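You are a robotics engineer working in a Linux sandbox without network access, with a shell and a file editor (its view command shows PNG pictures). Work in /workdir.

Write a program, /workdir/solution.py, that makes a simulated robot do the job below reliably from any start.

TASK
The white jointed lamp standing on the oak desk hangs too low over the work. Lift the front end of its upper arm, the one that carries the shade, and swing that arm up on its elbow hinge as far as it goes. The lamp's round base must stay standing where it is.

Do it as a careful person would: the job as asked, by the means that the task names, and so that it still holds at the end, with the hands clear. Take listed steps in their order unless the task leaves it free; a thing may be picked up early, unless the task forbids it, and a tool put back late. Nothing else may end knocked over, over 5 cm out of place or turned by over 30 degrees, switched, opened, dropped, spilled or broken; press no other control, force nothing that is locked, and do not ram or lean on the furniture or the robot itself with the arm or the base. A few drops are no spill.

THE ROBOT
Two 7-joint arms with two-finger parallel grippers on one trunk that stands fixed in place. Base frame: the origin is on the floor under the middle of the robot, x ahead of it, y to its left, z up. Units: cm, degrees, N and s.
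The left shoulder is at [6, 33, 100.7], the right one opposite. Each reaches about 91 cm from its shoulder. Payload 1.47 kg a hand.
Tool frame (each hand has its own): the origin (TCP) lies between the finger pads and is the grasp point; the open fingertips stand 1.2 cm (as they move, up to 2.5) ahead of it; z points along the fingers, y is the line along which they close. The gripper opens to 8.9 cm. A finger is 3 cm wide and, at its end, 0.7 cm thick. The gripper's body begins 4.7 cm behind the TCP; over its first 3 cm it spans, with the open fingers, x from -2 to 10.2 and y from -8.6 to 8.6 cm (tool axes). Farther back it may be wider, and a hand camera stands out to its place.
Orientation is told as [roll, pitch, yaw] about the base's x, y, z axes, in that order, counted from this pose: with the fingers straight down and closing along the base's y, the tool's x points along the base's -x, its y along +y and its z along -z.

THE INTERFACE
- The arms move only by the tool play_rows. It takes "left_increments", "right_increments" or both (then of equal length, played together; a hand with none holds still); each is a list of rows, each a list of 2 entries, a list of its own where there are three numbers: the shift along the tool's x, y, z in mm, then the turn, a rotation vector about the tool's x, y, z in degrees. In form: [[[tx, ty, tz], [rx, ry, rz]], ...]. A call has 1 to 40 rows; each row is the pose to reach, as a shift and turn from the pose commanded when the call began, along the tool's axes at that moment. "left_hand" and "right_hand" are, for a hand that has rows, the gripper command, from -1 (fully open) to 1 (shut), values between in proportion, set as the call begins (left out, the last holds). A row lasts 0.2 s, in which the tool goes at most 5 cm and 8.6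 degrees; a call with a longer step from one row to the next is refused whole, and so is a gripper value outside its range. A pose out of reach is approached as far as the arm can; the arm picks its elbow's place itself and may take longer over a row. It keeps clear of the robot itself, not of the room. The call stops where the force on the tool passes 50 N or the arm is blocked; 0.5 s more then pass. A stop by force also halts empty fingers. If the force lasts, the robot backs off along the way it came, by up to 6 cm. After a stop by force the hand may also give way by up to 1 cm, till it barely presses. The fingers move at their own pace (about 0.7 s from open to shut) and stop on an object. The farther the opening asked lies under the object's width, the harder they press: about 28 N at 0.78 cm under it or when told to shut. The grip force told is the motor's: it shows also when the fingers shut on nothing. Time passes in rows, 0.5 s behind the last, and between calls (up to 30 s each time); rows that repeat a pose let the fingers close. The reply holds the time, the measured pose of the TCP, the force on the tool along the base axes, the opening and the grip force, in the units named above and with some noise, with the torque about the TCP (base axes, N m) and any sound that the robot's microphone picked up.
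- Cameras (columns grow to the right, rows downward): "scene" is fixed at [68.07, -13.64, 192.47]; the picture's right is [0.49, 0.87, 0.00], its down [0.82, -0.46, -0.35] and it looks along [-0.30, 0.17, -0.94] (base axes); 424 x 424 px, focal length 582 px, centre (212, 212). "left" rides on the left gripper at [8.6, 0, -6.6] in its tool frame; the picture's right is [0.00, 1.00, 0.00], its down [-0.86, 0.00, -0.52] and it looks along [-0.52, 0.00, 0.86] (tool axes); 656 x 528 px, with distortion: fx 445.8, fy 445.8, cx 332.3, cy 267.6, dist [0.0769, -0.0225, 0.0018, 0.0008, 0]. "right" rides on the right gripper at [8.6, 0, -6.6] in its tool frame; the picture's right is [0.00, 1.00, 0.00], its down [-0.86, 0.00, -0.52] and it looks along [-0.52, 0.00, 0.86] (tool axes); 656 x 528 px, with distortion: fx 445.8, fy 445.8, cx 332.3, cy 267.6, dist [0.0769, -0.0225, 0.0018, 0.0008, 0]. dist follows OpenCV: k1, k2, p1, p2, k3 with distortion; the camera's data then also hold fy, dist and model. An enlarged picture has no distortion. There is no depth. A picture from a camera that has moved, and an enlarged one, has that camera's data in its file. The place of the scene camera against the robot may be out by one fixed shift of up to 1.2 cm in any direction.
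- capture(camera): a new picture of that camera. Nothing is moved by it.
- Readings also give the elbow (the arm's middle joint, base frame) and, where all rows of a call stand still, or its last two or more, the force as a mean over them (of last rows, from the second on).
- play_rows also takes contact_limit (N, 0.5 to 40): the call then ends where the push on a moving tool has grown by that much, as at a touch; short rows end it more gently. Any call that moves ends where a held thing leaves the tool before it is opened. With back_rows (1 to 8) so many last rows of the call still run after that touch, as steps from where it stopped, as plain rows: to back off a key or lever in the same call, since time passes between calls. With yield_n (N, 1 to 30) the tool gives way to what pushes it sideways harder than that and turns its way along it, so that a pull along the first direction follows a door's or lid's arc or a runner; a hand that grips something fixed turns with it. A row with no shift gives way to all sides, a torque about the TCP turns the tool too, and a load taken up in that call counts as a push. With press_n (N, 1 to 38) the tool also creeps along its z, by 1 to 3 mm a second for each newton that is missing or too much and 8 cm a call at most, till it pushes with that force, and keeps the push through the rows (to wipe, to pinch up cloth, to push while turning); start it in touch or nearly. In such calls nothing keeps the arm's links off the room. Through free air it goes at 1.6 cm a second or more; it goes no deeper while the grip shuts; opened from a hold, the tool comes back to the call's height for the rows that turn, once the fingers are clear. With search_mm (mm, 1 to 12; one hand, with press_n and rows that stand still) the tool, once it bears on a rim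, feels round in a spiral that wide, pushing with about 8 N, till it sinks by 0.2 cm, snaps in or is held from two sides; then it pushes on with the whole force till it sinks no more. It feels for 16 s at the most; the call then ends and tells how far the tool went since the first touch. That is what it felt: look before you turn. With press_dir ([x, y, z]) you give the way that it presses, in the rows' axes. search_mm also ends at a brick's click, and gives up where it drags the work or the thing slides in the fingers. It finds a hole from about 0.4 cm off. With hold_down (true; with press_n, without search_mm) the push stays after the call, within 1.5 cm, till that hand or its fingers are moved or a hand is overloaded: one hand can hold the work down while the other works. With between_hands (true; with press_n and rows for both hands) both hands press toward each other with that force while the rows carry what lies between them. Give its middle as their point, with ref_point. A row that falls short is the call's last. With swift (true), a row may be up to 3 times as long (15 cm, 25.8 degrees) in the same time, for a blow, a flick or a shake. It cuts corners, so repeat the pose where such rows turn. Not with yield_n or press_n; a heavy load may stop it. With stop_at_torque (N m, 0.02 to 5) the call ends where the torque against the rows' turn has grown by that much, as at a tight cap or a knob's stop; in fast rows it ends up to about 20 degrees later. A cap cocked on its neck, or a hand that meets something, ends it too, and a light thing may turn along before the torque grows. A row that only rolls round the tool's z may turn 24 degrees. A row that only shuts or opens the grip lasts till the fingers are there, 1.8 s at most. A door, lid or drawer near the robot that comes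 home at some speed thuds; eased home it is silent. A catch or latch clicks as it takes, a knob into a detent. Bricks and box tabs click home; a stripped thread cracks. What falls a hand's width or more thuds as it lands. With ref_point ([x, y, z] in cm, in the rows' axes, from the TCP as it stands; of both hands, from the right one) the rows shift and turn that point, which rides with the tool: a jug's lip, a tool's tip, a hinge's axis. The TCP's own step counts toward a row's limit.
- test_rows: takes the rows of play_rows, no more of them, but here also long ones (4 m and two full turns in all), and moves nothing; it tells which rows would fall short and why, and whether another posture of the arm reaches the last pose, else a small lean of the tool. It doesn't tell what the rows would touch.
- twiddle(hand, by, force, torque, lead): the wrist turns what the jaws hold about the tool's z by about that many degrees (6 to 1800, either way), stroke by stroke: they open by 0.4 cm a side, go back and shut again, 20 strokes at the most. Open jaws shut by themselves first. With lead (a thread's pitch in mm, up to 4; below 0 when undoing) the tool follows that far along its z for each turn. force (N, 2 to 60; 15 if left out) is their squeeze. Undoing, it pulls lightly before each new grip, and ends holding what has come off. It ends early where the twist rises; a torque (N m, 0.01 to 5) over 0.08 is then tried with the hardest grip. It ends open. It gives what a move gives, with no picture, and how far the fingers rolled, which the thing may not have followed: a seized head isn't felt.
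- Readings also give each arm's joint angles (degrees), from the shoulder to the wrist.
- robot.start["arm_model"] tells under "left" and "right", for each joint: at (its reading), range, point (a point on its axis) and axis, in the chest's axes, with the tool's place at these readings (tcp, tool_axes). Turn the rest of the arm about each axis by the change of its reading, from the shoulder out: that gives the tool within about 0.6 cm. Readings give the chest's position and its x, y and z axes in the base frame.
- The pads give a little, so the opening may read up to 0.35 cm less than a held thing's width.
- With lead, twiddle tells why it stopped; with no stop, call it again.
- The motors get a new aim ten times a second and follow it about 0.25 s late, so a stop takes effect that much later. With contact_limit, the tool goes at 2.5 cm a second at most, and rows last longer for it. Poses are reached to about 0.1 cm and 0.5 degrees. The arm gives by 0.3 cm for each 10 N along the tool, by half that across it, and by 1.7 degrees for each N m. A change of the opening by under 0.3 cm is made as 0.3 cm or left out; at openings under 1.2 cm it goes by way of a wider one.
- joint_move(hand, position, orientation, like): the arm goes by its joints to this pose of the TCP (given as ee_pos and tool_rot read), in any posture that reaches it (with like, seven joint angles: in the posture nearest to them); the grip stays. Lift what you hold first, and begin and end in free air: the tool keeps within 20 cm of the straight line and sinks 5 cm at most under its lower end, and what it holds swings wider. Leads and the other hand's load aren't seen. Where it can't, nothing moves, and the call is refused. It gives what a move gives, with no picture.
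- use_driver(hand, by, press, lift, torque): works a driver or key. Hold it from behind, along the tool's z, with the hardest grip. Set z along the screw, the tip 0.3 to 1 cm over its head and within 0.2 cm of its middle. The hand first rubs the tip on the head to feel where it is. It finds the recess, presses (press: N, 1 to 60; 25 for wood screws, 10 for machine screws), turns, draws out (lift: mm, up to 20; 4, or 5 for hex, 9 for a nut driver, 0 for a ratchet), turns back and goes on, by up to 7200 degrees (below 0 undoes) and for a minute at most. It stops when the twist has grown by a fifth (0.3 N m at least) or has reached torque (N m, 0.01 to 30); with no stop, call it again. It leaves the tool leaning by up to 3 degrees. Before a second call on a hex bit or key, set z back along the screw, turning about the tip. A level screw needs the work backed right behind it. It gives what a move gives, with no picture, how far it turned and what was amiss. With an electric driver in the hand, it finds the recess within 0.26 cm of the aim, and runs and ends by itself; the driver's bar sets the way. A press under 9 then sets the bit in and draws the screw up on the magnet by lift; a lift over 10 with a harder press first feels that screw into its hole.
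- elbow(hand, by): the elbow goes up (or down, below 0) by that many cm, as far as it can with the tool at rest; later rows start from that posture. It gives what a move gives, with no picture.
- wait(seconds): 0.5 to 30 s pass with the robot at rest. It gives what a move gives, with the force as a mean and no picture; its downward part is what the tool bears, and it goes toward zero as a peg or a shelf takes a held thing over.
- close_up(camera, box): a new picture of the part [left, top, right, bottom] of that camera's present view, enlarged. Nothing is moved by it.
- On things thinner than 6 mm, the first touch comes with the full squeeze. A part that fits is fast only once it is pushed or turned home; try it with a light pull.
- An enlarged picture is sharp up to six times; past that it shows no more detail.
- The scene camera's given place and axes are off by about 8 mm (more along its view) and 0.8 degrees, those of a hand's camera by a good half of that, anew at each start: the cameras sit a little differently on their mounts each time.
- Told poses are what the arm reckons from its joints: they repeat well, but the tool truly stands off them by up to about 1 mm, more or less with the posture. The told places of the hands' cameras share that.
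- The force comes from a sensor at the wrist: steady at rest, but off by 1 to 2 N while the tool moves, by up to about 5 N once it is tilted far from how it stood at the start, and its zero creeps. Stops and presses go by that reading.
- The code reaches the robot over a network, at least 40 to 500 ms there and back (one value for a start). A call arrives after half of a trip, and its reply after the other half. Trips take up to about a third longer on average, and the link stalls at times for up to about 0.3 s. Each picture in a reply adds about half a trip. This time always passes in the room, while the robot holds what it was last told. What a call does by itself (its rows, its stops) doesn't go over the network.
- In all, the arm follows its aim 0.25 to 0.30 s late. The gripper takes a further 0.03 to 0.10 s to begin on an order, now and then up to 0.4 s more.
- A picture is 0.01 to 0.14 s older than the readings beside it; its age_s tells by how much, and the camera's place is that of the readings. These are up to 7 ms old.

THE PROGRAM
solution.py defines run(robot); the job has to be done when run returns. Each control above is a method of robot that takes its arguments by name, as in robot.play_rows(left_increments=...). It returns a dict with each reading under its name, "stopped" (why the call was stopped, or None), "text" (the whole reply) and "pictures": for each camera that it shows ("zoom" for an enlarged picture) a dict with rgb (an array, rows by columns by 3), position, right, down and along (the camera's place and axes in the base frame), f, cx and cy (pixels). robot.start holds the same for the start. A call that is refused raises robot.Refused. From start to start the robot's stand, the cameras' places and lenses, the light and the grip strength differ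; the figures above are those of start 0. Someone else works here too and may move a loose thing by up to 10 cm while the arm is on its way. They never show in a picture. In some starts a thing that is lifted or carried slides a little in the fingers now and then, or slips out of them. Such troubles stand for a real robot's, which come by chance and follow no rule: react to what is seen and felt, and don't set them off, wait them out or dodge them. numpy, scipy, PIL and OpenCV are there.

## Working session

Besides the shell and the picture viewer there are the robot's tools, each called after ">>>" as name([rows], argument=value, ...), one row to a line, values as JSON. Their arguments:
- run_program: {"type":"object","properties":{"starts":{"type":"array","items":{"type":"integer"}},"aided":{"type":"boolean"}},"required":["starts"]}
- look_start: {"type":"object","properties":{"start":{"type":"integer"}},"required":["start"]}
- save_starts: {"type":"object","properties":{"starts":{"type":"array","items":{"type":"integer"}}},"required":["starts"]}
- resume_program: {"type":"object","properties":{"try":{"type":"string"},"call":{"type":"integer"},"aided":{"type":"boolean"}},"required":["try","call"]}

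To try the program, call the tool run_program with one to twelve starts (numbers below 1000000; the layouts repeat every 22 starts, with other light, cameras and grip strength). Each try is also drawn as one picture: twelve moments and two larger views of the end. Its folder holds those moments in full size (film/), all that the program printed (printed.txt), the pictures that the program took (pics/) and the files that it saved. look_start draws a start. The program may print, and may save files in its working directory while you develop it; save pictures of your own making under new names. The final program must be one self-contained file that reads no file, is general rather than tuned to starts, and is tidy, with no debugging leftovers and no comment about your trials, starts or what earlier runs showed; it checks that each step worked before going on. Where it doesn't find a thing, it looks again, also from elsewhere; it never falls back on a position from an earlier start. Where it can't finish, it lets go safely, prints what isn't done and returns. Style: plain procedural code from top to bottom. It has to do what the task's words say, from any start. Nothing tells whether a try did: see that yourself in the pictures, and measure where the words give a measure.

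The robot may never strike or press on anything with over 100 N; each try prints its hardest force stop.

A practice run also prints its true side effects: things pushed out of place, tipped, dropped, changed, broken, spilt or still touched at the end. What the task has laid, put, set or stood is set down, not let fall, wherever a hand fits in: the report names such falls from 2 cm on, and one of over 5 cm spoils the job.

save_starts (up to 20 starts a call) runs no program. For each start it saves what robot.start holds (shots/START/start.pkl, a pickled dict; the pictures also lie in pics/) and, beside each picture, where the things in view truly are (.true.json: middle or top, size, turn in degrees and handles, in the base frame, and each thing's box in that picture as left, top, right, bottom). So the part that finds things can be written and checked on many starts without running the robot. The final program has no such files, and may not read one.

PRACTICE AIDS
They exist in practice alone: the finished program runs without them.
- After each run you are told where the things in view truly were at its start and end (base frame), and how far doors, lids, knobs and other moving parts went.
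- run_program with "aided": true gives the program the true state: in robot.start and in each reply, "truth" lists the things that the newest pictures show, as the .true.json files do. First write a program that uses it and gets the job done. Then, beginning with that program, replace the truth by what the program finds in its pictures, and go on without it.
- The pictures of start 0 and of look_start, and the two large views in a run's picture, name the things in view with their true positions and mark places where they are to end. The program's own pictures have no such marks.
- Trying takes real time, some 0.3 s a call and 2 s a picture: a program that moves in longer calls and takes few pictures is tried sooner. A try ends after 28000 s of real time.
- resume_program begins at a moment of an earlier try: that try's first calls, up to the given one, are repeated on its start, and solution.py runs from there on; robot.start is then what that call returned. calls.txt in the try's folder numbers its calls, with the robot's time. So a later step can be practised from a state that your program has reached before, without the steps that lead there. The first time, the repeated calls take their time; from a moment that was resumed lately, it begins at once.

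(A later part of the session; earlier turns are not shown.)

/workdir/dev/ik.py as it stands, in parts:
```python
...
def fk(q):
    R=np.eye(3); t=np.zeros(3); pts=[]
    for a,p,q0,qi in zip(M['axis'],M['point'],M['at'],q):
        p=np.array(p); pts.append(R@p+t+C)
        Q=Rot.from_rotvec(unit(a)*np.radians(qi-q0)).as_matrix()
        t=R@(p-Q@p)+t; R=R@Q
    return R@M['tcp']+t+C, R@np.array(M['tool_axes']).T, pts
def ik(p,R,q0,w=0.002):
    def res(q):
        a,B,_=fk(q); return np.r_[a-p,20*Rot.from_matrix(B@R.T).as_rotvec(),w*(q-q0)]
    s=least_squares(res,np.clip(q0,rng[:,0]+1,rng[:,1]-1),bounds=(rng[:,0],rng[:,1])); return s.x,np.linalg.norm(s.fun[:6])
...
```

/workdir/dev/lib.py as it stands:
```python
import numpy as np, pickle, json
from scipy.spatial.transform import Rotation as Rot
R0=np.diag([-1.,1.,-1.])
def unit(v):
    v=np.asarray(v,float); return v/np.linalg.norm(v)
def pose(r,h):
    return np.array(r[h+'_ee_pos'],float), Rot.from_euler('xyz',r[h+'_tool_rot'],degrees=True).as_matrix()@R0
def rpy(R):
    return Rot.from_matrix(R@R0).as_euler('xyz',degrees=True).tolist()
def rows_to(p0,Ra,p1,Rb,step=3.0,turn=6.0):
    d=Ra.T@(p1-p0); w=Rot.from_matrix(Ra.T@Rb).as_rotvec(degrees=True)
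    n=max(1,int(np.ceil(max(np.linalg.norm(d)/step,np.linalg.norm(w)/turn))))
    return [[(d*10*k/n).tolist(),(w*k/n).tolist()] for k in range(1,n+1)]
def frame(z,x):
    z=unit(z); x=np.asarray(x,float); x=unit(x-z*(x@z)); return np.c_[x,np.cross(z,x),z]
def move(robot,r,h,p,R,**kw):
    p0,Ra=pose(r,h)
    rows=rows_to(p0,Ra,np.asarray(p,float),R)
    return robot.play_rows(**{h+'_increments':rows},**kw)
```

```bash
cd /workdir; cat > dev/ik2.py <<'E'
import sys; sys.path.insert(0,'dev')
from ik import *
u=unit([-16,-19.2,5]); ax=unit(np.cross(u,[0,0,1])); n=np.cross(ax,u)
q0=np.array([37.0, -17.5, 5.9, 63.8, -6.7, 114.9, -160.5])
like=np.array([20,-10,25,140,0,-50,90.])
for P in ([70.9,2.1,112.7],[75.9,7.1,112.7],[70.9,7.1,112.7],[62,7,112.7],[82,0,112.7]):
  P=np.array(P)
  for r,off,dz in [(8,24,6),(6,22,8),(4,26,8)]:
    p=P+r*u+ax*off+[0,0,dz]; R=frame(-ax,-u)
    q,e=ik(p,R,like)
    tr=np.array([fk(q0+(q-q0)*t)[0] for t in np.linspace(0,1,21)])
    print(P,r,off,dz,p.round(),q.round(),round(e,2),'min off',((tr-P)@ax).min().round(1),'minz',tr[:,2].min().round())
E
python dev/ik2.py
```

```text
[ 70.9   2.1 112.7] 8 24 6 [ 47.  11. 120.] [ 17. -22.  -9. 152. -45. -48. 131.] 0.0 min off 17.1 minz 120.0
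[ 70.9   2.1 112.7] 6 22 8 [ 50.  12. 122.] [ 13. -18.  -7. 145. -49. -48. 137.] 0.0 min off 16.0 minz 122.0
[ 70.9   2.1 112.7] 4 26 8 [ 48.  16. 121.] [  7. -21. -11. 147. -59. -52. 142.] 0.0 min off 18.9 minz 121.0
[ 75.9   7.1 112.7] 8 24 6 [ 52.  16. 120.] [  1. -11.  -6. 141. -58. -56. 141.] 0.0 min off 16.6 minz 120.0
[ 75.9   7.1 112.7] 6 22 8 [ 55.  17. 122.] [ -2.  -7.  -4. 133. -60. -55. 145.] 0.0 min off 15.5 minz 122.0
[ 75.9   7.1 112.7] 4 26 8 [ 53.  21. 121.] [ -6.  -9.  -7. 135. -67. -60. 148.] 0.0 min off 18.0 minz 121.0
[ 70.9   7.1 112.7] 8 24 6 [ 47.  16. 120.] [  6. -22. -11. 150. -59. -54. 140.] 0.0 min off 16.2 minz 120.0
[ 70.9   7.1 112.7] 6 22 8 [ 50.  17. 122.] [  3. -17.  -9. 143. -61. -54. 145.] 0.0 min off 15.0 minz 122.0
[ 70.9   7.1 112.7] 4 26 8 [ 48.  21. 121.] [ -4. -18. -11. 144. -69. -60. 149.] 0.0 min off 17.6 minz 121.0
[ 62.    7.  112.7] 8 24 6 [ 39.  16. 120.] [ 49. -65. -26. 173.  -8. -20.  85.] 0.0 min off 18.8 minz 120.0
[ 62.    7.  112.7] 6 22 8 [ 41.  17. 122.] [ 11. -38. -16. 157. -68. -45. 148.] 0.0 min off 15.5 minz 122.0
[ 62.    7.  112.7] 4 26 8 [ 40.  21. 121.] [ -8. -38. -12. 156. -79. -58. 157.] 0.0 min off 18.0 minz 121.0
[ 82.    0.  112.7] 8 24 6 [ 59.   9. 120.] [  1.   0.   6. 130. -45. -50. 134.] 0.0 min off 19.2 minz 120.0
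[ 82.    0.  112.7] 6 22 8 [ 61.  10. 122.] [ -2.   4.   8. 122. -49. -47. 139.] 0.0 min off 18.0 minz 122.0
[ 82.    0.  112.7] 4 26 8 [ 60.  14. 121.] [ -3.   1.   3. 126. -55. -52. 142.] 0.0 min off 20.8 minz 121.0
```

```bash
cd /workdir; cat dev/lib.py > solution.py; cat >> solution.py <<'E'
CAM=np.array([8.6,0,-6.6]); TILT=Rot.from_euler('y',31.2,degrees=True).as_matrix()
def aim(eye,target,xdir):
    Rt=frame(target-eye,xdir)@TILT
    return eye-Rt@CAM,Rt
def run(robot):
    r=robot.start
    T={t['name']:t for t in r['truth']}
    a=T['upper lamp arm']; P=np.array(a['pivot']); S=np.array(T['lamp shade']['pivot']); u=unit(S-P); ax=unit(np.cross(u,[0,0,1]))
    out=[]
    def cap(c,tag):
        q=robot.capture(camera=c); out.append((tag,c,q['pictures'][c])); return q
    def tr(q):
        T={t['name']:t for t in q['truth']}
        return [(k[:9],T[k].get('now',T[k].get('tilt')),T[k].get('pivot',T[k]['centre'])) for k in ('upper lamp arm','lower lamp arm','desk lamp') if k in T]
    def go(h,p,R,**kw):
        q=move(robot,r,h,p,R,**kw); print('  go',h,np.round(np.linalg.norm(np.array(q[h+'_ee_pos'])-p),2),q[h+'_joint angles'],q[h+'_elbow'],q['stopped']); return q
    B=P+[-0.9,-1.1,-36]
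    for h,s in (('right',-1),('left',1)):
        eye=np.array([20,s*17,142.])
        r=go(h,*aim(eye,B+[-5,0,27],[0,0,-1]))
    cap('left','over');cap('right','over');cap('scene','over')
    tg=P+9*u-[0,0,7]
    r=go('left',*aim(tg+38*(ax*np.cos(0.5)+np.array([0,0,np.sin(0.5)])),tg,[0,0,-1]))
    cap('left','side')
    n=np.cross(ax,u)
    Rg=frame(-ax,-u)
    r=robot.joint_move(hand='left',position=(P+6*u+22*ax+[0,0,6]).tolist(),orientation=rpy(Rg),like=[0,-10,45,145,0,-50,95]); print(r['left_joint angles'],r['left_elbow'])
    cap('left','stand')
    rs=np.random.RandomState(int(r['right_ee_pos'][1]*-100+robot.start['left_ee_pos'][0]*100))
    err=rs.choice([-0.5,0.5])*u+rs.normal(0,0.15)*n
    print('err along',err@u,'perp',err@n)
    Pe=P+err; G=Pe+20*u
    def arc(deg):
        Q=Rot.from_rotvec(ax*np.radians(deg)).as_matrix(); return Pe+Q@(G-Pe),Q@Rg
    def row(p0,Ra,p,R): return [(Ra.T@(p-p0)*10).tolist(),Rot.from_matrix(Ra.T@R).as_rotvec(degrees=True).tolist()]
    p0,Ra=pose(r,'left')
    print(robot.test_rows(left_increments=[row(p0,Ra,G+9*ax,Rg)]+[row(p0,Ra,*arc(d)) for d in range(0,55,5)])['text'])
    r=go('left',G+ax*9,Rg,left_hand=0.0)
    cap('left','near');cap('right','near')
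    r=go('left',G,Rg,contact_limit=4)
    r=robot.wait(seconds=0.5); f0=np.array(r['left_wrist_force']); t0=np.array(r['left_ft_torque']); print(f0,t0)
    r=robot.play_rows(left_increments=[[[0,0,0],[0,0,0]]]*5,left_hand=1)
    pc,Rc=G,Rg
    for d in list(range(0,36,2))+list(range(36,44)):
        p,R=arc(d)
        rw=row(pc,Rc,p,R)
        r=robot.play_rows(left_increments=[rw,rw,rw]); pc,Rc=p,R
        f=np.array(r['left_wrist_force'])-f0
        pm,Rm=pose(r,'left')
        print(d,'F',(R.T@f).round(1),'T',(R.T@(np.array(r['left_ft_torque'])-t0)).round(2),'err',(R.T@(pm-p)).round(2),Rot.from_matrix(R.T@Rm).as_rotvec(degrees=True).round(1),r['left_width'],r['left_finger_force'],r['stopped'],np.round(r['left_joint angles']).astype(int))
        if d in (20,38,42): print(tr(cap('right','swing%d'%d)))
    r=robot.play_rows(left_increments=[[[0,0,0],[0,0,0]]]*4,left_hand=0)
    p0,Ra=pose(r,'left')
    r=go('left',p0+ax*10,Ra)
    cap('left','end10')
    r=go('left',p0+ax*22+Ra[:,0]*12,Ra)
    cap('left','end');print(tr(cap('right','end')));cap('scene','end')
    pickle.dump((P,S,out),open('views.pkl','wb'))
E
```

```text
(no output)
```

>>> run_program(starts=[0,1,2,3,4,5], aided=true)

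```text
start 0: the program ran to its end; ended at 60 s after 52 calls; force stops 0; side effects: none; picture: runs/008_start0/film.png
truly, at the start (base frame, cm): upper lamp arm middle [62.9, -7.5, 115.2], turned to -0.0 degrees (shut 0.0, open 40.0); lamp button middle [52.4, -20.2, 120.9], slid to -0.0 (shut 0.0, open 0.3); lamp shade middle [52.4, -20.2, 111.3], turned to -0.0 degrees (shut 0.0, open 45.0)
truly, at the end (base frame, cm): upper lamp arm middle [65.8, -4.0, 122.7], turned to 40.0 degrees (shut 0.0, open 40.0); lamp shade middle [56.0, -15.5, 130.3], turned to -0.0 degrees (shut 0.0, open 45.0); lamp button middle [60.0, -10.8, 137.7], slid to -0.0 (shut 0.0, open 0.3); lower lamp arm middle [70.5, 1.5, 98.3], turned to 0.1 degrees (shut 0.0, open 20.0); left speaker power switch middle [93.6, 6.0, 110.4], turned to -11.0 degrees (shut -11.0, open 11.0)
truly, parts that move: upper lamp arm turns from 0 (shut) to 40 (open) degrees: -0 at the start, -0 to 40 on the way, 40 at the end; lamp button slides from 0 (shut) to 3 (open) mm: -0 at the start, -0 to -0 on the way, -0 at the end; lamp shade turns from 0 (shut) to 45 (open) degrees: -0 at the start, -0 to -0 on the way, -0 at the end; lower lamp arm turns from 0 (shut) to 20 (open) degrees: 0.1 at the start, 0 to 0.1 on the way, 0.1 at the end; left speaker power switch turns from -11 (shut) to 11 (open) degrees: -11 at the start, -11 to -11 on the way, -11 at the end; lamp post turns from -60 (shut) to 60 (open) degrees: -0 at the start, -0.1 to -0 on the way, -0 at the end; monitor screen turns from 0 (shut) to 12 (open) degrees: -0 at the start, -0 to -0 on the way, -0 at the end
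 0.   0.4] 1.11 28.0 None [166 -42 -93 103  35 -45  47]
[('upper lam', 19.0, [71.0, 2.2, 112.7]), ('lower lam', -0.0, [70.0, 1.0, 82.7])]
22 F [ 4.5 -8.1 -0.5] T [-0.09  0.01  0.49] err [-0.1   0.02 -0.05] [-0.1  0.1  0.3] 1.11 28.0 None [166 -42 -92 102  36 -44  48]
24 F [ 3.3 -6.4 -0.1] T [-0.03 -0.05  0.7 ] err [-0.12  0.03 -0.07] [-0.1  0.   0.3] 1.11 27.6 None [165 -42 -91 101  37 -43  48]
26 F [ 3.8 -7.  -0.7] T [-0.06  0.1   0.63] err [-0.14 -0.02 -0.01] [-0.1  0.1  0.4] 1.15 27.4 None [165 -42 -90 100  39 -43  49]
28 F [ 5.2 -7.   0.2] T [-0.04 -0.07  0.66] err [-0.12 -0.01 -0.06] [-0.   0.   0.5] 1.15 27.9 None [164 -42 -90 100  40 -42  49]
30 F [ 4.  -6.3 -0.2] T [-0.05  0.05  0.77] err [-0.15  0.03 -0.06] [-0.1  0.   0.3] 1.15 27.9 None [164 -42 -89  99  41 -41  50]
32 F [ 5.3 -7.  -0. ] T [-0.06 -0.03  0.72] err [-0.15 -0.01 -0.07] [-0.  -0.1  0.5] 1.15 28.2 None [163 -42 -88  98  42 -40  50]
34 F [ 3.9 -5.5 -0.3] T [-0.06  0.03  0.88] err [-0.18 -0.03 -0.07] [-0.1  0.   0.4] 1.15 28.1 None [163 -42 -88  97  44 -40  51]
36 F [ 5.5 -5.5 -0.2] T [-0.02  0.01  0.82] err [-0.15  0.02 -0.04] [-0.1  0.   0.3] 1.15 27.9 None [162 -42 -87  96  45 -39  51]
37 F [ 4.4 -5.4  0.2] T [-0.04 -0.02  0.87] err [-0.18  0.02 -0.1 ] [-0.  -0.1  0.2] 1.15 27.8 None [162 -42 -86  96  46 -38  51]
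38 F [ 6.1 -6.2 -0.1] T [-0.06 -0.05  0.78] err [-0.12 -0.01 -0.05] [0.  0.1 0.5] 1.15 27.9 None [162 -42 -86  95  46 -38  51]
[('upper lam', 35.8, [71.1, 2.3, 112.7]), ('lower lam', -0.0, [70.0, 1.0, 82.7])]
39 F [ 6.1 -6.2  0.1] T [-0.06 -0.06  0.8 ] err [-0.15  0.01 -0.09] [0.2 0.  0.2] 1.18 28.3 None [161 -42 -86  95  48 -37  52]
40 F [ 4.7 -5.5 -0.1] T [-0.06 -0.06  0.84] err [-0.17 -0.03 -0.06] [-0.1  0.   0.2] 1.18 27.7 None [161 -42 -86  94  48 -38  52]
41 F [ 5.8 -5.6  0.1] T [-0.05 -0.04  0.86] err [-0.13  0.01 -0.05] [0.1 0.  0.1] 1.18 27.5 None [161 -42 -86  94  49 -37  52]
42 F [ 6.  -5.4  0.1] T [ 0.03 -0.08  0.81] err [-0.19 -0.01 -0.03] [-0.3  0.1  0.2] 1.18 28.0 None [161 -42 -86  93  49 -37  52]
[('upper lam', 39.6, [71.1, 2.3, 112.7]), ('lower lam', -0.0, [70.1, 1.0, 82.7])]
43 F [ 7.2 -5.7  0.2] T [-0.04 -0.04  0.96] err [-0.09  0.02  0.  ] [0.1 0.2 0.2] 1.18 27.8 None [161 -42 -86  93  50 -36  52]
  go left 0.06 [136.5, -44.7, -62.4, 116.0, 49.9, -44.1, 55.8] [22.9, 42.6, 123.21] None
  go left 0.14 [111.6, -70.0, -51.5, 148.7, 42.7, -47.9, 53.4] [19.5, 56.09, 113.79] None
[('upper lam', 40.0, [71.0, 2.1, 112.7]), ('lower lam', 0.1, [70.0, 1.0, 82.7])]

start 1: the program ran to its end; ended at 70 s after 52 calls; force stops 0; side effects: none; picture: runs/008_start1/film.png
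truly, at the start (base frame, cm): upper lamp arm middle [67.9, -2.5, 115.2], turned to -0.0 degrees (shut 0.0, open 40.0); lamp button middle [57.3, -15.2, 120.9], slid to -0.0 (shut 0.0, open 0.3); lamp shade middle [57.4, -15.2, 111.3], turned to -0.0 degrees (shut 0.0, open 45.0)
truly, at the end (base frame, cm): upper lamp arm middle [70.8, 0.9, 122.7], turned to 40.0 degrees (shut 0.0, open 40.0); lower lamp arm middle [75.5, 6.5, 98.3], turned to 0.1 degrees (shut 0.0, open 20.0); lamp shade middle [61.2, -10.7, 130.3], turned to -0.0 degrees (shut 0.0, open 45.0); lamp button middle [65.1, -6.0, 137.7], slid to -0.0 (shut 0.0, open 0.3); lamp post middle [75.0, 5.9, 80.2], turned to 0.0 degrees (shut -60.0, open 60.0)
truly, parts that move: upper lamp arm turns from 0 (shut) to 40 (open) degrees: -0 at the start, -0 to 40 on the way, 40 at the end; lamp button slides from 0 (shut) to 3 (open) mm: -0 at the start, -0 to -0 on the way, -0 at the end; lamp shade turns from 0 (shut) to 45 (open) degrees: -0 at the start, -0 to -0 on the way, -0 at the end; lower lamp arm turns from 0 (shut) to 20 (open) degrees: 0.1 at the start, 0 to 0.1 on the way, 0.1 at the end; left speaker power switch turns from -11 (shut) to 11 (open) degrees: -11 at the start, -11 to -11 on the way, -11 at the end; lamp post turns from -60 (shut) to 60 (open) degrees: -0 at the start, -0.1 to 0.1 on the way, 0 at the end; monitor screen turns from 0 (shut) to 12 (open) degrees: -0 at the start, -0 to -0 on the way, -0 at the end
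.2  0.4] 1.12 25.8 None [  2  14  36  87 162   8 -50]
[('upper lam', 19.5, [75.9, 7.1, 112.7]), ('lower lam', 0.0, [75.0, 6.0, 82.7])]
22 F [ 9.  -9.4 -0.4] T [-0.04  0.01  0.2 ] err [-0.02 -0.    0.07] [ 0.3 -0.2  0.2] 1.12 25.9 None [  1  14  37  86 161   7 -47]
24 F [10.  -9.9 -0.2] T [-0.1  -0.01  0.13] err [0.   0.01 0.09] [ 0.5 -0.1  0.2] 1.12 25.6 None [  0  15  39  84 159   6 -44]
26 F [ 9.9 -8.9 -0.3] T [-0.01  0.06  0.24] err [-0.02  0.04  0.1 ] [ 0.4 -0.2  0.2] 1.12 26.0 None [ -2  15  41  83 158   5 -41]
28 F [10.1 -9.2 -0.4] T [-0.01  0.04  0.19] err [-0.03 -0.    0.07] [ 0.4 -0.2  0.4] 1.12 25.9 None [ -3  16  43  82 156   4 -38]
30 F [10.8 -8.5 -0.3] T [-0.04 -0.01  0.29] err [-0.05  0.02  0.07] [ 0.4 -0.2  0.3] 1.12 26.2 None [ -5  17  45  81 154   3 -35]
32 F [11.3 -8.1  0.1] T [ 0.03 -0.    0.29] err [-0.04  0.    0.11] [ 0.6 -0.   0.4] 1.12 25.9 None [ -6  18  47  79 153   1 -33]
34 F [11.8 -9.2 -0. ] T [-0.05  0.02  0.24] err [-0.07 -0.03  0.09] [ 0.6 -0.   0.5] 1.12 26.4 None [ -8  19  50  78 151   0 -31]
36 F [11.7 -8.3 -0.1] T [-0.08  0.09  0.34] err [-0.07 -0.01  0.1 ] [ 0.4 -0.1  0.4] 1.12 25.9 None [-10  20  52  77 150  -1 -29]
37 F [13.1 -8.4  0.3] T [-0.07 -0.05  0.26] err [-0.09 -0.03  0.11] [ 0.5 -0.1  0.5] 1.12 26.3 None [-10  20  53  76 150  -2 -28]
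38 F [11.6 -8.   0.3] T [-0.05 -0.03  0.39] err [-0.08 -0.04  0.1 ] [ 0.5 -0.1  0.6] 1.12 26.4 None [-11  21  54  75 149  -2 -27]
[('upper lam', 37.0, [76.0, 7.1, 112.7]), ('lower lam', -0.0, [75.0, 6.0, 82.7])]
39 F [13.4 -8.  -0.3] T [ 0.01 -0.02  0.31] err [-0.09 -0.04  0.08] [ 0.6 -0.1  0.6] 1.12 25.6 None [-12  22  56  74 148  -3 -27]
40 F [12.8 -7.5 -0.6] T [-0.03 -0.02  0.37] err [-0.1   0.    0.12] [ 0.5 -0.   0.5] 1.12 25.5 None [-13  23  57  73 148  -4 -26]
41 F [13.1 -8.5 -0.2] T [ 0.03 -0.09  0.29] err [-0.13 -0.04  0.14] [ 0.6 -0.   0.6] 1.12 26.0 None [-13  24  58  72 147  -5 -26]
42 F [14.8 -8.9 -0.3] T [-0.05 -0.06  0.6 ] err [-0.04 -0.15  0.13] [ 0.7 -0.   1.2] 1.12 26.1 None [-14  24  60  72 147  -5 -25]
[('upper lam', 40.0, [76.1, 7.2, 112.7]), ('lower lam', -0.0, [75.0, 6.0, 82.7])]
43 F [15.7 -8.9  0.2] T [-0.05 -0.02  0.78] err [ 0.09 -0.1   0.17] [0.6 0.1 1.3] 1.16 26.2 None [-14  25  60  71 146  -6 -25]
  go left 0.51 [-73.2, 18.5, 112.0, 96.8, 151.4, -0.4, -24.2] [12.8, 38.7, 129.11] None
  go left 0.07 [-97.3, 46.0, 123.8, 126.0, 149.1, 4.9, -41.6] [7.9, 52.39, 123.19] None
[('upper lam', 40.0, [75.9, 7.1, 112.7]), ('lower lam', 0.1, [75.0, 5.9, 82.7])]

start 2: the program ran to its end; ended at 63 s after 52 calls; force stops 0; side effects: none; picture: runs/008_start2/film.png
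truly, at the start (base frame, cm): upper lamp arm middle [62.9, -2.5, 115.2], turned to -0.0 degrees (shut 0.0, open 40.0); lamp button middle [52.3, -15.2, 120.9], slid to -0.0 (shut 0.0, open 0.3); lamp shade middle [52.4, -15.2, 111.3], turned to -0.0 degrees (shut 0.0, open 45.0)
truly, at the end (base frame, cm): upper lamp arm middle [64.3, 2.2, 122.7], turned to 40.0 degrees (shut 0.0, open 40.0); lamp shade middle [51.5, -5.9, 130.4], turned to -0.0 degrees (shut 0.0, open 45.0); lamp button middle [56.7, -2.6, 137.7], slid to -0.0 (shut 0.0, open 0.3); lower lamp arm middle [70.4, 6.1, 98.3], turned to 0.0 degrees (shut 0.0, open 20.0)
truly, parts that move: upper lamp arm turns from 0 (shut) to 40 (open) degrees: -0 at the start, -0 to 40 on the way, 40 at the end; lamp button slides from 0 (shut) to 3 (open) mm: -0 at the start, -0 to -0 on the way, -0 at the end; lamp shade turns from 0 (shut) to 45 (open) degrees: -0 at the start, -0 to -0 on the way, -0 at the end; lower lamp arm turns from 0 (shut) to 20 (open) degrees: 0.1 at the start, 0 to 0.1 on the way, 0 at the end; left speaker power switch turns from -11 (shut) to 11 (open) degrees: -11 at the start, -11 to -11 on the way, -11 at the end; lamp post turns from -60 (shut) to 60 (open) degrees: -0 at the start, -0.2 to -0 on the way, -0.2 at the end; monitor screen turns from 0 (shut) to 12 (open) degrees: -0 at the start, -0 to -0 on the way, -0 at the end
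43  46]
[('upper lam', 20.7, [71.0, 7.1, 112.7]), ('lower lam', -0.0, [70.0, 5.9, 82.7])]
22 F [  8.6 -12.5  -0.1] T [ 0.    0.02 -0.31] err [ 0.04 -0.06  0.03] [ 0.2  0.  -0.2] 1.11 28.0 None [151 -45 -82 111  35 -42  47]
24 F [  9.9 -12.9   0.1] T [ 0.01  0.02 -0.41] err [ 0.04 -0.07 -0.04] [ 0.1 -0.  -0.1] 1.11 28.0 None [151 -45 -81 110  36 -42  47]
26 F [ 11.  -13.1   0.6] T [-0.   -0.02 -0.41] err [ 0.01 -0.08 -0.  ] [ 0.   0.1 -0.3] 1.11 28.6 None [150 -45 -81 109  38 -41  48]
28 F [ 11.7 -13.2  -0.1] T [ 0.01 -0.02 -0.46] err [ 0.03 -0.04  0.  ] [ 0.2 -0.  -0.3] 1.11 28.0 None [150 -45 -80 108  39 -40  48]
30 F [ 12.7 -13.2  -0.1] T [-0.01 -0.01 -0.51] err [ 0.06 -0.06  0.01] [ 0.2  0.  -0.2] 1.11 27.9 None [149 -45 -79 107  40 -39  49]
32 F [ 13.4 -12.1  -0.4] T [-0.01  0.1  -0.44] err [-0.   -0.04  0.01] [ 0.2 -0.  -0.4] 1.11 28.3 None [149 -44 -79 106  42 -38  50]
34 F [ 14.8 -13.    0.2] T [ 0.06  0.04 -0.55] err [ 0.04 -0.08  0.  ] [ 0.  -0.  -0.2] 1.11 27.9 None [148 -44 -78 105  43 -38  50]
36 F [ 16.3 -11.8  -0.8] T [ 0.02  0.11 -0.55] err [ 0.02 -0.07  0.02] [ 0.2  0.  -0.4] 1.11 27.6 None [148 -44 -78 104  45 -37  50]
37 F [ 16.2 -12.8  -0.2] T [ 0.01  0.05 -0.46] err [ 0.05 -0.05  0.05] [ 0.1  0.1 -0.4] 1.11 28.1 None [148 -44 -78 103  46 -36  51]
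38 F [ 16.3 -12.4  -0.2] T [-0.07 -0.08 -0.44] err [ 0.03 -0.11  0.05] [ 0.   0.2 -0.4] 1.11 27.7 None [148 -44 -78 103  46 -36  51]
[('upper lam', 39.0, [70.9, 7.0, 112.7]), ('lower lam', -0.0, [70.0, 5.9, 82.7])]
39 F [ 17.1 -12.3   0.1] T [-0.05 -0.04 -0.43] err [ 0.02 -0.07  0.06] [ 0.   0.2 -0.5] 1.11 28.0 None [148 -44 -78 102  47 -35  51]
40 F [ 18.3 -12.4   0.1] T [ 0.04  0.18 -0.28] err [ 0.15 -0.07  0.06] [ 0.3  0.1 -0.1] 1.11 27.8 None [147 -44 -77 102  48 -34  51]
41 F [ 20.9 -12.9   0.1] T [-0.02 -0.07 -0.19] err [ 0.22 -0.14  0.07] [0.2 0.3 0.5] 1.11 27.9 None [147 -43 -77 101  49 -34  51]
42 F [ 20.9 -12.3   0. ] T [-0.04 -0.01  0.04] err [ 0.2  -0.09  0.08] [0.1 0.3 0.8] 1.11 28.1 None [146 -43 -77 101  49 -34  51]
[('upper lam', 40.0, [71.4, 7.5, 112.8]), ('lower lam', -0.0, [70.0, 5.9, 82.9])]
43 F [ 20.4 -11.2   0.3] T [ 0.   -0.03  0.28] err [ 0.16 -0.05  0.06] [0.1 0.2 1. ] 1.11 28.0 None [146 -43 -77 100  50 -33  51]
  go left 1.19 [124.7, -49.3, -55.4, 120.3, 54.4, -39.5, 50.4] [21.1, 47.2, 122.1] None
  go left 0.08 [101.0, -74.6, -47.0, 148.4, 52.3, -38.4, 44.0] [15.01, 59.09, 111.89] None
[('upper lam', 40.0, [71.0, 6.5, 112.7]), ('lower lam', 0.0, [69.7, 5.7, 82.7])]

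start 3: the program ran to its end; ended at 60 s after 52 calls; force stops 0; side effects: none; picture: runs/008_start3/film.png
truly, at the start (base frame, cm): upper lamp arm middle [62.9, -7.5, 115.2], turned to -0.0 degrees (shut 0.0, open 40.0); lamp button middle [52.3, -20.2, 120.9], slid to -0.0 (shut 0.0, open 0.3); lamp shade middle [52.4, -20.2, 111.3], turned to -0.0 degrees (shut 0.0, open 45.0)
truly, at the end (base frame, cm): upper lamp arm middle [65.8, -4.0, 122.7], turned to 40.0 degrees (shut 0.0, open 40.0); lamp shade middle [56.1, -15.6, 130.3], turned to -0.0 degrees (shut 0.0, open 45.0); lamp button middle [60.0, -10.9, 137.7], slid to -0.0 (shut 0.0, open 0.3); lower lamp arm middle [70.4, 1.5, 98.3], turned to 0.1 degrees (shut 0.0, open 20.0); left speaker power switch middle [93.6, 6.0, 110.4], turned to -11.0 degrees (shut -11.0, open 11.0)
truly, parts that move: upper lamp arm turns from 0 (shut) to 40 (open) degrees: -0 at the start, -0 to 40 on the way, 40 at the end; lamp button slides from 0 (shut) to 3 (open) mm: -0 at the start, -0 to -0 on the way, -0 at the end; lamp shade turns from 0 (shut) to 45 (open) degrees: -0 at the start, -0 to -0 on the way, -0 at the end; lower lamp arm turns from 0 (shut) to 20 (open) degrees: 0.1 at the start, 0 to 0.3 on the way, 0.1 at the end; left speaker power switch turns from -11 (shut) to 11 (open) degrees: -11 at the start, -11 to -11 on the way, -11 at the end; lamp post turns from -60 (shut) to 60 (open) degrees: -0 at the start, -0 to 0.2 on the way, 0.2 at the end; monitor screen turns from 0 (shut) to 12 (open) degrees: -0 at the start, -0 to -0 on the way, -0 at the end
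  0.3] 1.13 25.8 None [-78 -21 110  93 156  14 -16]
[('upper lam', 19.3, [70.9, 2.1, 112.7]), ('lower lam', 0.1, [70.0, 1.0, 82.7])]
22 F [ 5.2 -7.6  0.7] T [-0.02  0.06  0.47] err [-0.08  0.11 -0.09] [-0.   0.2  0.4] 1.13 26.7 None [-79 -20 111  92 154  13 -13]
24 F [ 5.5 -7.5 -0.1] T [-0.03  0.    0.42] err [-0.1   0.07 -0.12] [-0.   0.2  0.5] 1.13 25.9 None [-80 -20 112  92 153  12 -11]
26 F [ 5.8 -7.1  0.7] T [-0.01 -0.02  0.55] err [-0.13  0.06 -0.1 ] [-0.2  0.2  0.4] 1.13 26.4 None [-82 -19 114  91 152  12  -8]
28 F [ 6.8 -7.6  0. ] T [-0.02  0.01  0.52] err [-0.12  0.08 -0.1 ] [-0.1  0.3  0.4] 1.13 25.5 None [-83 -18 116  90 150  11  -5]
30 F [ 6.5 -7.5 -0.5] T [0.01 0.09 0.53] err [-0.11  0.09 -0.06] [-0.2  0.3  0.4] 1.13 26.3 None [-85 -17 117  89 148  10  -2]
32 F [ 6.6 -7.2 -0. ] T [0.01 0.14 0.5 ] err [-0.13  0.06 -0.12] [-0.   0.1  0.6] 1.13 26.1 None [-87 -16 119  89 145  10   1]
34 F [ 6.4 -6.6 -0.7] T [-0.01  0.09  0.62] err [-0.11  0.05 -0.1 ] [-0.2  0.   0.6] 1.16 25.6 None [-89 -16 122  88 145   9   2]
36 F [ 7.  -6.   0.7] T [-0.    0.03  0.66] err [-0.16  0.05 -0.1 ] [-0.5 -0.   0.5] 1.16 25.7 None [-91 -15 124  87 144   9   5]
37 F [ 6.2 -6.6 -0.1] T [-0.04  0.07  0.69] err [-0.16  0.06 -0.06] [-0.4  0.2  0.5] 1.16 25.6 None [-92 -15 125  87 142   9   8]
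38 F [ 7.4 -5.4  0.8] T [ 0.03 -0.08  0.75] err [-0.18  0.04 -0.06] [-0.3  0.2  0.5] 1.16 25.7 None [-93 -15 126  87 140   8  11]
[('upper lam', 36.6, [70.9, 2.1, 112.7]), ('lower lam', 0.0, [70.0, 1.0, 82.7])]
39 F [ 7.2 -5.5  1.4] T [ 0.04 -0.11  0.75] err [-0.17  0.09 -0.1 ] [-0.1  0.1  0.2] 1.16 26.3 None [-94 -14 127  86 138   9  13]
40 F [ 6.3 -5.8  0.4] T [-0.03  0.04  0.8 ] err [-0.17  0.01 -0.13] [-0.4 -0.   0.6] 1.16 25.7 None [-94 -14 127  86 138   9  14]
41 F [ 6.9 -5.7  0.8] T [ 0.03 -0.02  0.74] err [-0.21 -0.02 -0.13] [-0.1  0.   0.6] 1.16 25.8 None [-95 -14 128  86 136   9  16]
42 F [ 7.  -5.5  0.3] T [ 0.06 -0.07  0.77] err [-0.16 -0.   -0.15] [-0.   0.1  0.7] 1.16 26.2 None [-96 -14 128  86 134   9  19]
[('upper lam', 40.0, [71.0, 2.2, 112.7]), ('lower lam', -0.0, [70.0, 1.0, 82.7])]
43 F [ 9.7 -6.7  0.2] T [-0.01 -0.04  0.85] err [-0.06 -0.01 -0.18] [-0.   0.2  0.4] 1.19 25.9 None [-96 -14 129  86 133   9  21]
  go left 0.13 [-102.0, 12.2, 140.3, 101.7, 172.7, 2.5, -36.5] [8.8, 35.91, 130.19] None
  go left 0.12 [-112.7, 39.6, 141.6, 134.1, 161.6, 10.5, -41.3] [2.98, 48.61, 125.9] None
[('upper lam', 40.0, [70.9, 2.1, 112.7]), ('lower lam', 0.1, [70.0, 1.0, 82.7])]

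start 4: the program ran to its end; ended at 69 s after 52 calls; force stops 0; side effects: none; picture: runs/008_start4/film.png
truly, at the start (base frame, cm): upper lamp arm middle [67.9, -2.5, 115.2], turned to -0.0 degrees (shut 0.0, open 40.0); lamp button middle [57.3, -15.2, 120.9], slid to -0.0 (shut 0.0, open 0.3); lamp shade middle [57.4, -15.2, 111.3], turned to -0.0 degrees (shut 0.0, open 45.0)
truly, at the end (base frame, cm): upper lamp arm middle [70.7, 0.9, 122.7], turned to 40.0 degrees (shut 0.0, open 40.0); lower lamp arm middle [75.5, 6.4, 98.3], turned to 0.1 degrees (shut 0.0, open 20.0); lamp shade middle [60.8, -10.5, 130.3], turned to -0.0 degrees (shut 0.0, open 45.0); lamp button middle [64.8, -5.9, 137.7], slid to -0.0 (shut 0.0, open 0.3); lamp post middle [75.0, 5.9, 80.2], turned to -1.6 degrees (shut -60.0, open 60.0)
truly, parts that move: upper lamp arm turns from 0 (shut) to 40 (open) degrees: -0 at the start, -0 to 40 on the way, 40 at the end; lamp button slides from 0 (shut) to 3 (open) mm: -0 at the start, -0 to -0 on the way, -0 at the end; lamp shade turns from 0 (shut) to 45 (open) degrees: -0 at the start, -0 to -0 on the way, -0 at the end; lower lamp arm turns from 0 (shut) to 20 (open) degrees: 0.1 at the start, 0 to 0.2 on the way, 0.1 at the end; left speaker power switch turns from -11 (shut) to 11 (open) degrees: -11 at the start, -11 to -11 on the way, -11 at the end; lamp post turns from -60 (shut) to 60 (open) degrees: -0 at the start, -1.6 to 0.2 on the way, -1.6 at the end; monitor screen turns from 0 (shut) to 12 (open) degrees: -0 at the start, -0 to -0 on the way, -0 at the end
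4  34  87 158   8 -45]
[('upper lam', 20.1, [76.0, 7.1, 112.7]), ('lower lam', 0.0, [75.0, 6.0, 82.7])]
22 F [  7.1 -10.4  -0.6] T [ 0.01  0.06 -0.06] err [ 0.04 -0.06  0.04] [ 0.6  0.  -0.1] 1.12 25.6 None [  2  14  36  86 157   7 -42]
24 F [  8.4 -11.7  -0.1] T [-0.07  0.08 -0.12] err [ 0.05 -0.11  0.02] [ 0.5  0.  -0. ] 1.12 25.8 None [  1  14  37  85 155   7 -38]
26 F [  9.  -11.6  -0.1] T [ 0.    0.07 -0.15] err [ 0.05 -0.07  0.06] [ 0.6  0.  -0.1] 1.12 26.1 None [ -1  15  39  84 153   6 -35]
28 F [ 10.4 -10.8  -0.6] T [-0.04  0.07 -0.17] err [ 0.04 -0.04  0.04] [ 0.6 -0.  -0.2] 1.12 26.3 None [ -2  16  41  83 150   5 -31]
30 F [ 11.3 -11.8   0.4] T [-0.14 -0.07 -0.16] err [ 0.04 -0.09  0.05] [ 0.4  0.2 -0.1] 1.12 26.2 None [ -3  16  42  82 149   4 -29]
32 F [ 13.2 -11.2  -1. ] T [-0.13 -0.02 -0.21] err [ 0.05 -0.12  0.09] [ 0.6  0.2 -0.1] 1.12 25.5 None [ -5  17  45  81 147   2 -26]
34 F [ 12.8 -11.2  -0.3] T [ 0.   0.  -0.2] err [ 0.03 -0.14  0.05] [ 0.7  0.2 -0. ] 1.12 25.8 None [ -8  18  48  80 144   1 -22]
36 F [ 13.9 -10.8   0.8] T [-0.04 -0.02 -0.13] err [ 0.03 -0.1   0.07] [ 0.6  0.2 -0.2] 1.12 25.7 None [ -9  19  50  78 143   0 -20]
37 F [ 13.2 -11.   -0.5] T [ 0.    0.05 -0.17] err [ 0.06 -0.12  0.07] [ 0.8  0.3 -0.2] 1.12 26.4 None [-10  20  52  77 141  -1 -18]
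38 F [ 13.7 -11.3  -0.2] T [ 0.01  0.15 -0.19] err [ 0.06 -0.13  0.03] [ 0.6  0.2 -0.1] 1.12 26.3 None [-12  20  54  77 140  -1 -17]
[('upper lam', 38.3, [75.9, 7.1, 112.7]), ('lower lam', -0.0, [75.0, 5.9, 82.7])]
39 F [ 14.5 -11.6  -0.4] T [-0.02  0.2  -0.19] err [ 0.05 -0.12  0.02] [ 0.7  0.2 -0.2] 1.12 25.9 None [-13  21  56  76 139  -2 -16]
40 F [ 15.9 -11.7  -0.3] T [-0.14  0.05 -0.03] err [ 0.09 -0.13  0.08] [ 0.9  0.3 -0. ] 1.12 25.8 None [-14  23  58  75 139  -3 -17]
41 F [ 16.9 -11.2  -0.2] T [0.  0.1 0.1] err [ 0.21 -0.16  0.07] [0.7 0.3 0.4] 1.12 26.4 None [-14  23  59  75 138  -4 -16]
42 F [ 19.6 -11.5   0.2] T [-0.04 -0.1   0.25] err [ 0.34 -0.12  0.09] [0.9 0.3 0.8] 1.12 26.0 None [-16  24  61  74 137  -5 -16]
[('upper lam', 40.0, [76.4, 7.6, 112.8]), ('lower lam', -0.0, [75.1, 6.0, 82.8])]
43 F [ 20.3 -11.    0.1] T [-0.02 -0.01  0.54] err [ 0.48 -0.06  0.14] [0.4 0.6 1.1] 1.12 25.4 None [-15  24  60  73 138  -5 -16]
  go left 0.97 [-74.5, 18.6, 112.9, 98.2, 143.8, 0.6, -16.7] [12.58, 38.8, 129.1] None
  go left 0.06 [-98.6, 44.4, 123.7, 126.9, 138.9, 6.7, -30.6] [7.6, 51.9, 123.69] None
[('upper lam', 40.0, [75.9, 7.0, 112.7]), ('lower lam', 0.1, [75.0, 5.9, 82.7])]

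start 5: the program ran to its end; ended at 61 s after 52 calls; force stops 0; side effects: none; picture: runs/008_start5/film.png
truly, at the start (base frame, cm): upper lamp arm middle [62.9, -2.5, 115.2], turned to -0.0 degrees (shut 0.0, open 40.0); lamp button middle [52.3, -15.2, 120.9], slid to -0.0 (shut 0.0, open 0.3); lamp shade middle [52.4, -15.2, 111.3], turned to -0.0 degrees (shut 0.0, open 45.0)
truly, at the end (base frame, cm): upper lamp arm middle [65.8, 0.9, 122.6], turned to 40.0 degrees (shut 0.0, open 40.0); lamp shade middle [56.2, -10.8, 130.3], turned to -0.0 degrees (shut 0.0, open 45.0); lower lamp arm middle [70.4, 6.5, 98.3], turned to 0.1 degrees (shut 0.0, open 20.0); lamp button middle [60.1, -6.0, 137.6], slid to -0.0 (shut 0.0, open 0.3); left speaker power switch middle [93.6, 11.0, 110.4], turned to -11.0 degrees (shut -11.0, open 11.0)
truly, parts that move: upper lamp arm turns from 0 (shut) to 40 (open) degrees: -0 at the start, -0 to 40 on the way, 40 at the end; lamp button slides from 0 (shut) to 3 (open) mm: -0 at the start, -0 to -0 on the way, -0 at the end; lamp shade turns from 0 (shut) to 45 (open) degrees: -0 at the start, -0 to -0 on the way, -0 at the end; lower lamp arm turns from 0 (shut) to 20 (open) degrees: 0.1 at the start, 0 to 0.2 on the way, 0.1 at the end; left speaker power switch turns from -11 (shut) to 11 (open) degrees: -11 at the start, -11 to -11 on the way, -11 at the end; lamp post turns from -60 (shut) to 60 (open) degrees: -0 at the start, -0 to 0.1 on the way, 0.1 at the end; monitor screen turns from 0 (shut) to 12 (open) degrees: -0 at the start, -0 to -0 on the way, -0 at the end
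  33 -44  46]
20 F [ 4.8 -8.3 -0.4] T [-0.02  0.    0.36] err [0.11 0.02 0.1 ] [0.1 0.1 0.2] 1.13 20.6 None [153 -44 -84 111  34 -44  47]
[('upper lam', 19.3, [71.0, 7.2, 112.7]), ('lower lam', 0.0, [70.0, 6.0, 82.7])]
22 F [ 5.1 -8.7 -0.3] T [-0.05  0.05  0.31] err [0.08 0.05 0.13] [0.2 0.1 0.2] 1.13 20.4 None [153 -44 -83 110  36 -43  47]
24 F [ 5.5 -8.5  0.5] T [0.03 0.04 0.34] err [ 0.07 -0.02  0.1 ] [0.2 0.1 0.3] 1.13 20.9 None [152 -44 -82 109  37 -42  48]
26 F [ 5.4 -8.1 -0.1] T [-0.02  0.01  0.35] err [0.04 0.01 0.12] [0.3 0.1 0.2] 1.13 20.3 None [152 -44 -82 108  38 -41  48]
28 F [ 6.  -7.8 -0.2] T [0.02 0.03 0.43] err [ 0.07 -0.01  0.1 ] [0.2 0.1 0.3] 1.13 20.8 None [151 -44 -81 108  39 -40  49]
30 F [ 5.8 -7.6  0.2] T [-0.01 -0.02  0.42] err [0.09 0.04 0.11] [0.4 0.2 0.3] 1.13 20.9 None [150 -43 -80 106  41 -39  49]
32 F [ 6.5 -7.4  0. ] T [-0.   -0.    0.52] err [0.07 0.03 0.13] [0.4 0.3 0.2] 1.13 21.3 None [150 -43 -80 106  43 -38  50]
34 F [ 6.4 -6.9 -0. ] T [-0.01  0.06  0.55] err [0.04 0.   0.13] [0.2 0.2 0.4] 1.13 20.7 None [150 -43 -79 105  44 -38  50]
36 F [ 6.  -6.5  0.1] T [0.01 0.01 0.58] err [0.05 0.09 0.11] [0.3 0.2 0.1] 1.16 20.7 None [149 -43 -78 104  45 -37  50]
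37 F [ 7.2 -6.5 -0. ] T [ 0.04 -0.04  0.6 ] err [0.1  0.09 0.14] [0.3 0.2 0.4] 1.16 20.8 None [149 -43 -78 103  46 -36  50]
38 F [ 7.  -6.6  0.1] T [ 0.01 -0.02  0.58] err [0.01 0.11 0.15] [0.2 0.4 0.2] 1.16 20.5 None [149 -43 -78 102  47 -36  51]
[('upper lam', 36.8, [71.0, 7.2, 112.7]), ('lower lam', -0.0, [70.0, 6.0, 82.7])]
39 F [ 6.7 -6.   0.2] T [ 0.04 -0.01  0.65] err [0.01 0.01 0.12] [0.1 0.3 0.2] 1.16 20.6 None [148 -43 -78 102  48 -36  51]
40 F [ 7.5 -6.1 -0.4] T [0.02 0.01 0.63] err [0.08 0.06 0.14] [0.1 0.2 0.2] 1.16 21.6 None [148 -43 -78 102  48 -36  51]
41 F [ 8.1 -6.4  0.1] T [-0.   -0.02  0.6 ] err [0.01 0.02 0.1 ] [-0.   0.2  0.2] 1.16 20.6 None [148 -43 -78 101  49 -35  52]
42 F [ 8.3 -6.4 -0.2] T [-0.04  0.02  0.67] err [0.06 0.04 0.13] [0.  0.2 0.3] 1.16 20.6 None [148 -43 -78 101  50 -35  52]
[('upper lam', 40.0, [71.1, 7.3, 112.7]), ('lower lam', -0.0, [70.0, 6.0, 82.8])]
43 F [10.1 -6.6  0.2] T [ 0.03 -0.01  0.68] err [0.16 0.04 0.1 ] [0.  0.2 0.2] 1.19 21.0 None [148 -43 -77 100  50 -34  52]
  go left 0.04 [126.1, -48.9, -55.5, 120.1, 54.3, -41.1, 50.5] [21.31, 46.7, 122.2] None
  go left 0.15 [101.8, -75.1, -47.7, 149.6, 51.4, -40.5, 44.5] [15.39, 59.0, 111.71] None
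[('upper lam', 40.0, [70.9, 7.1, 112.7]), ('lower lam', 0.1, [70.0, 6.0, 82.7])]
```

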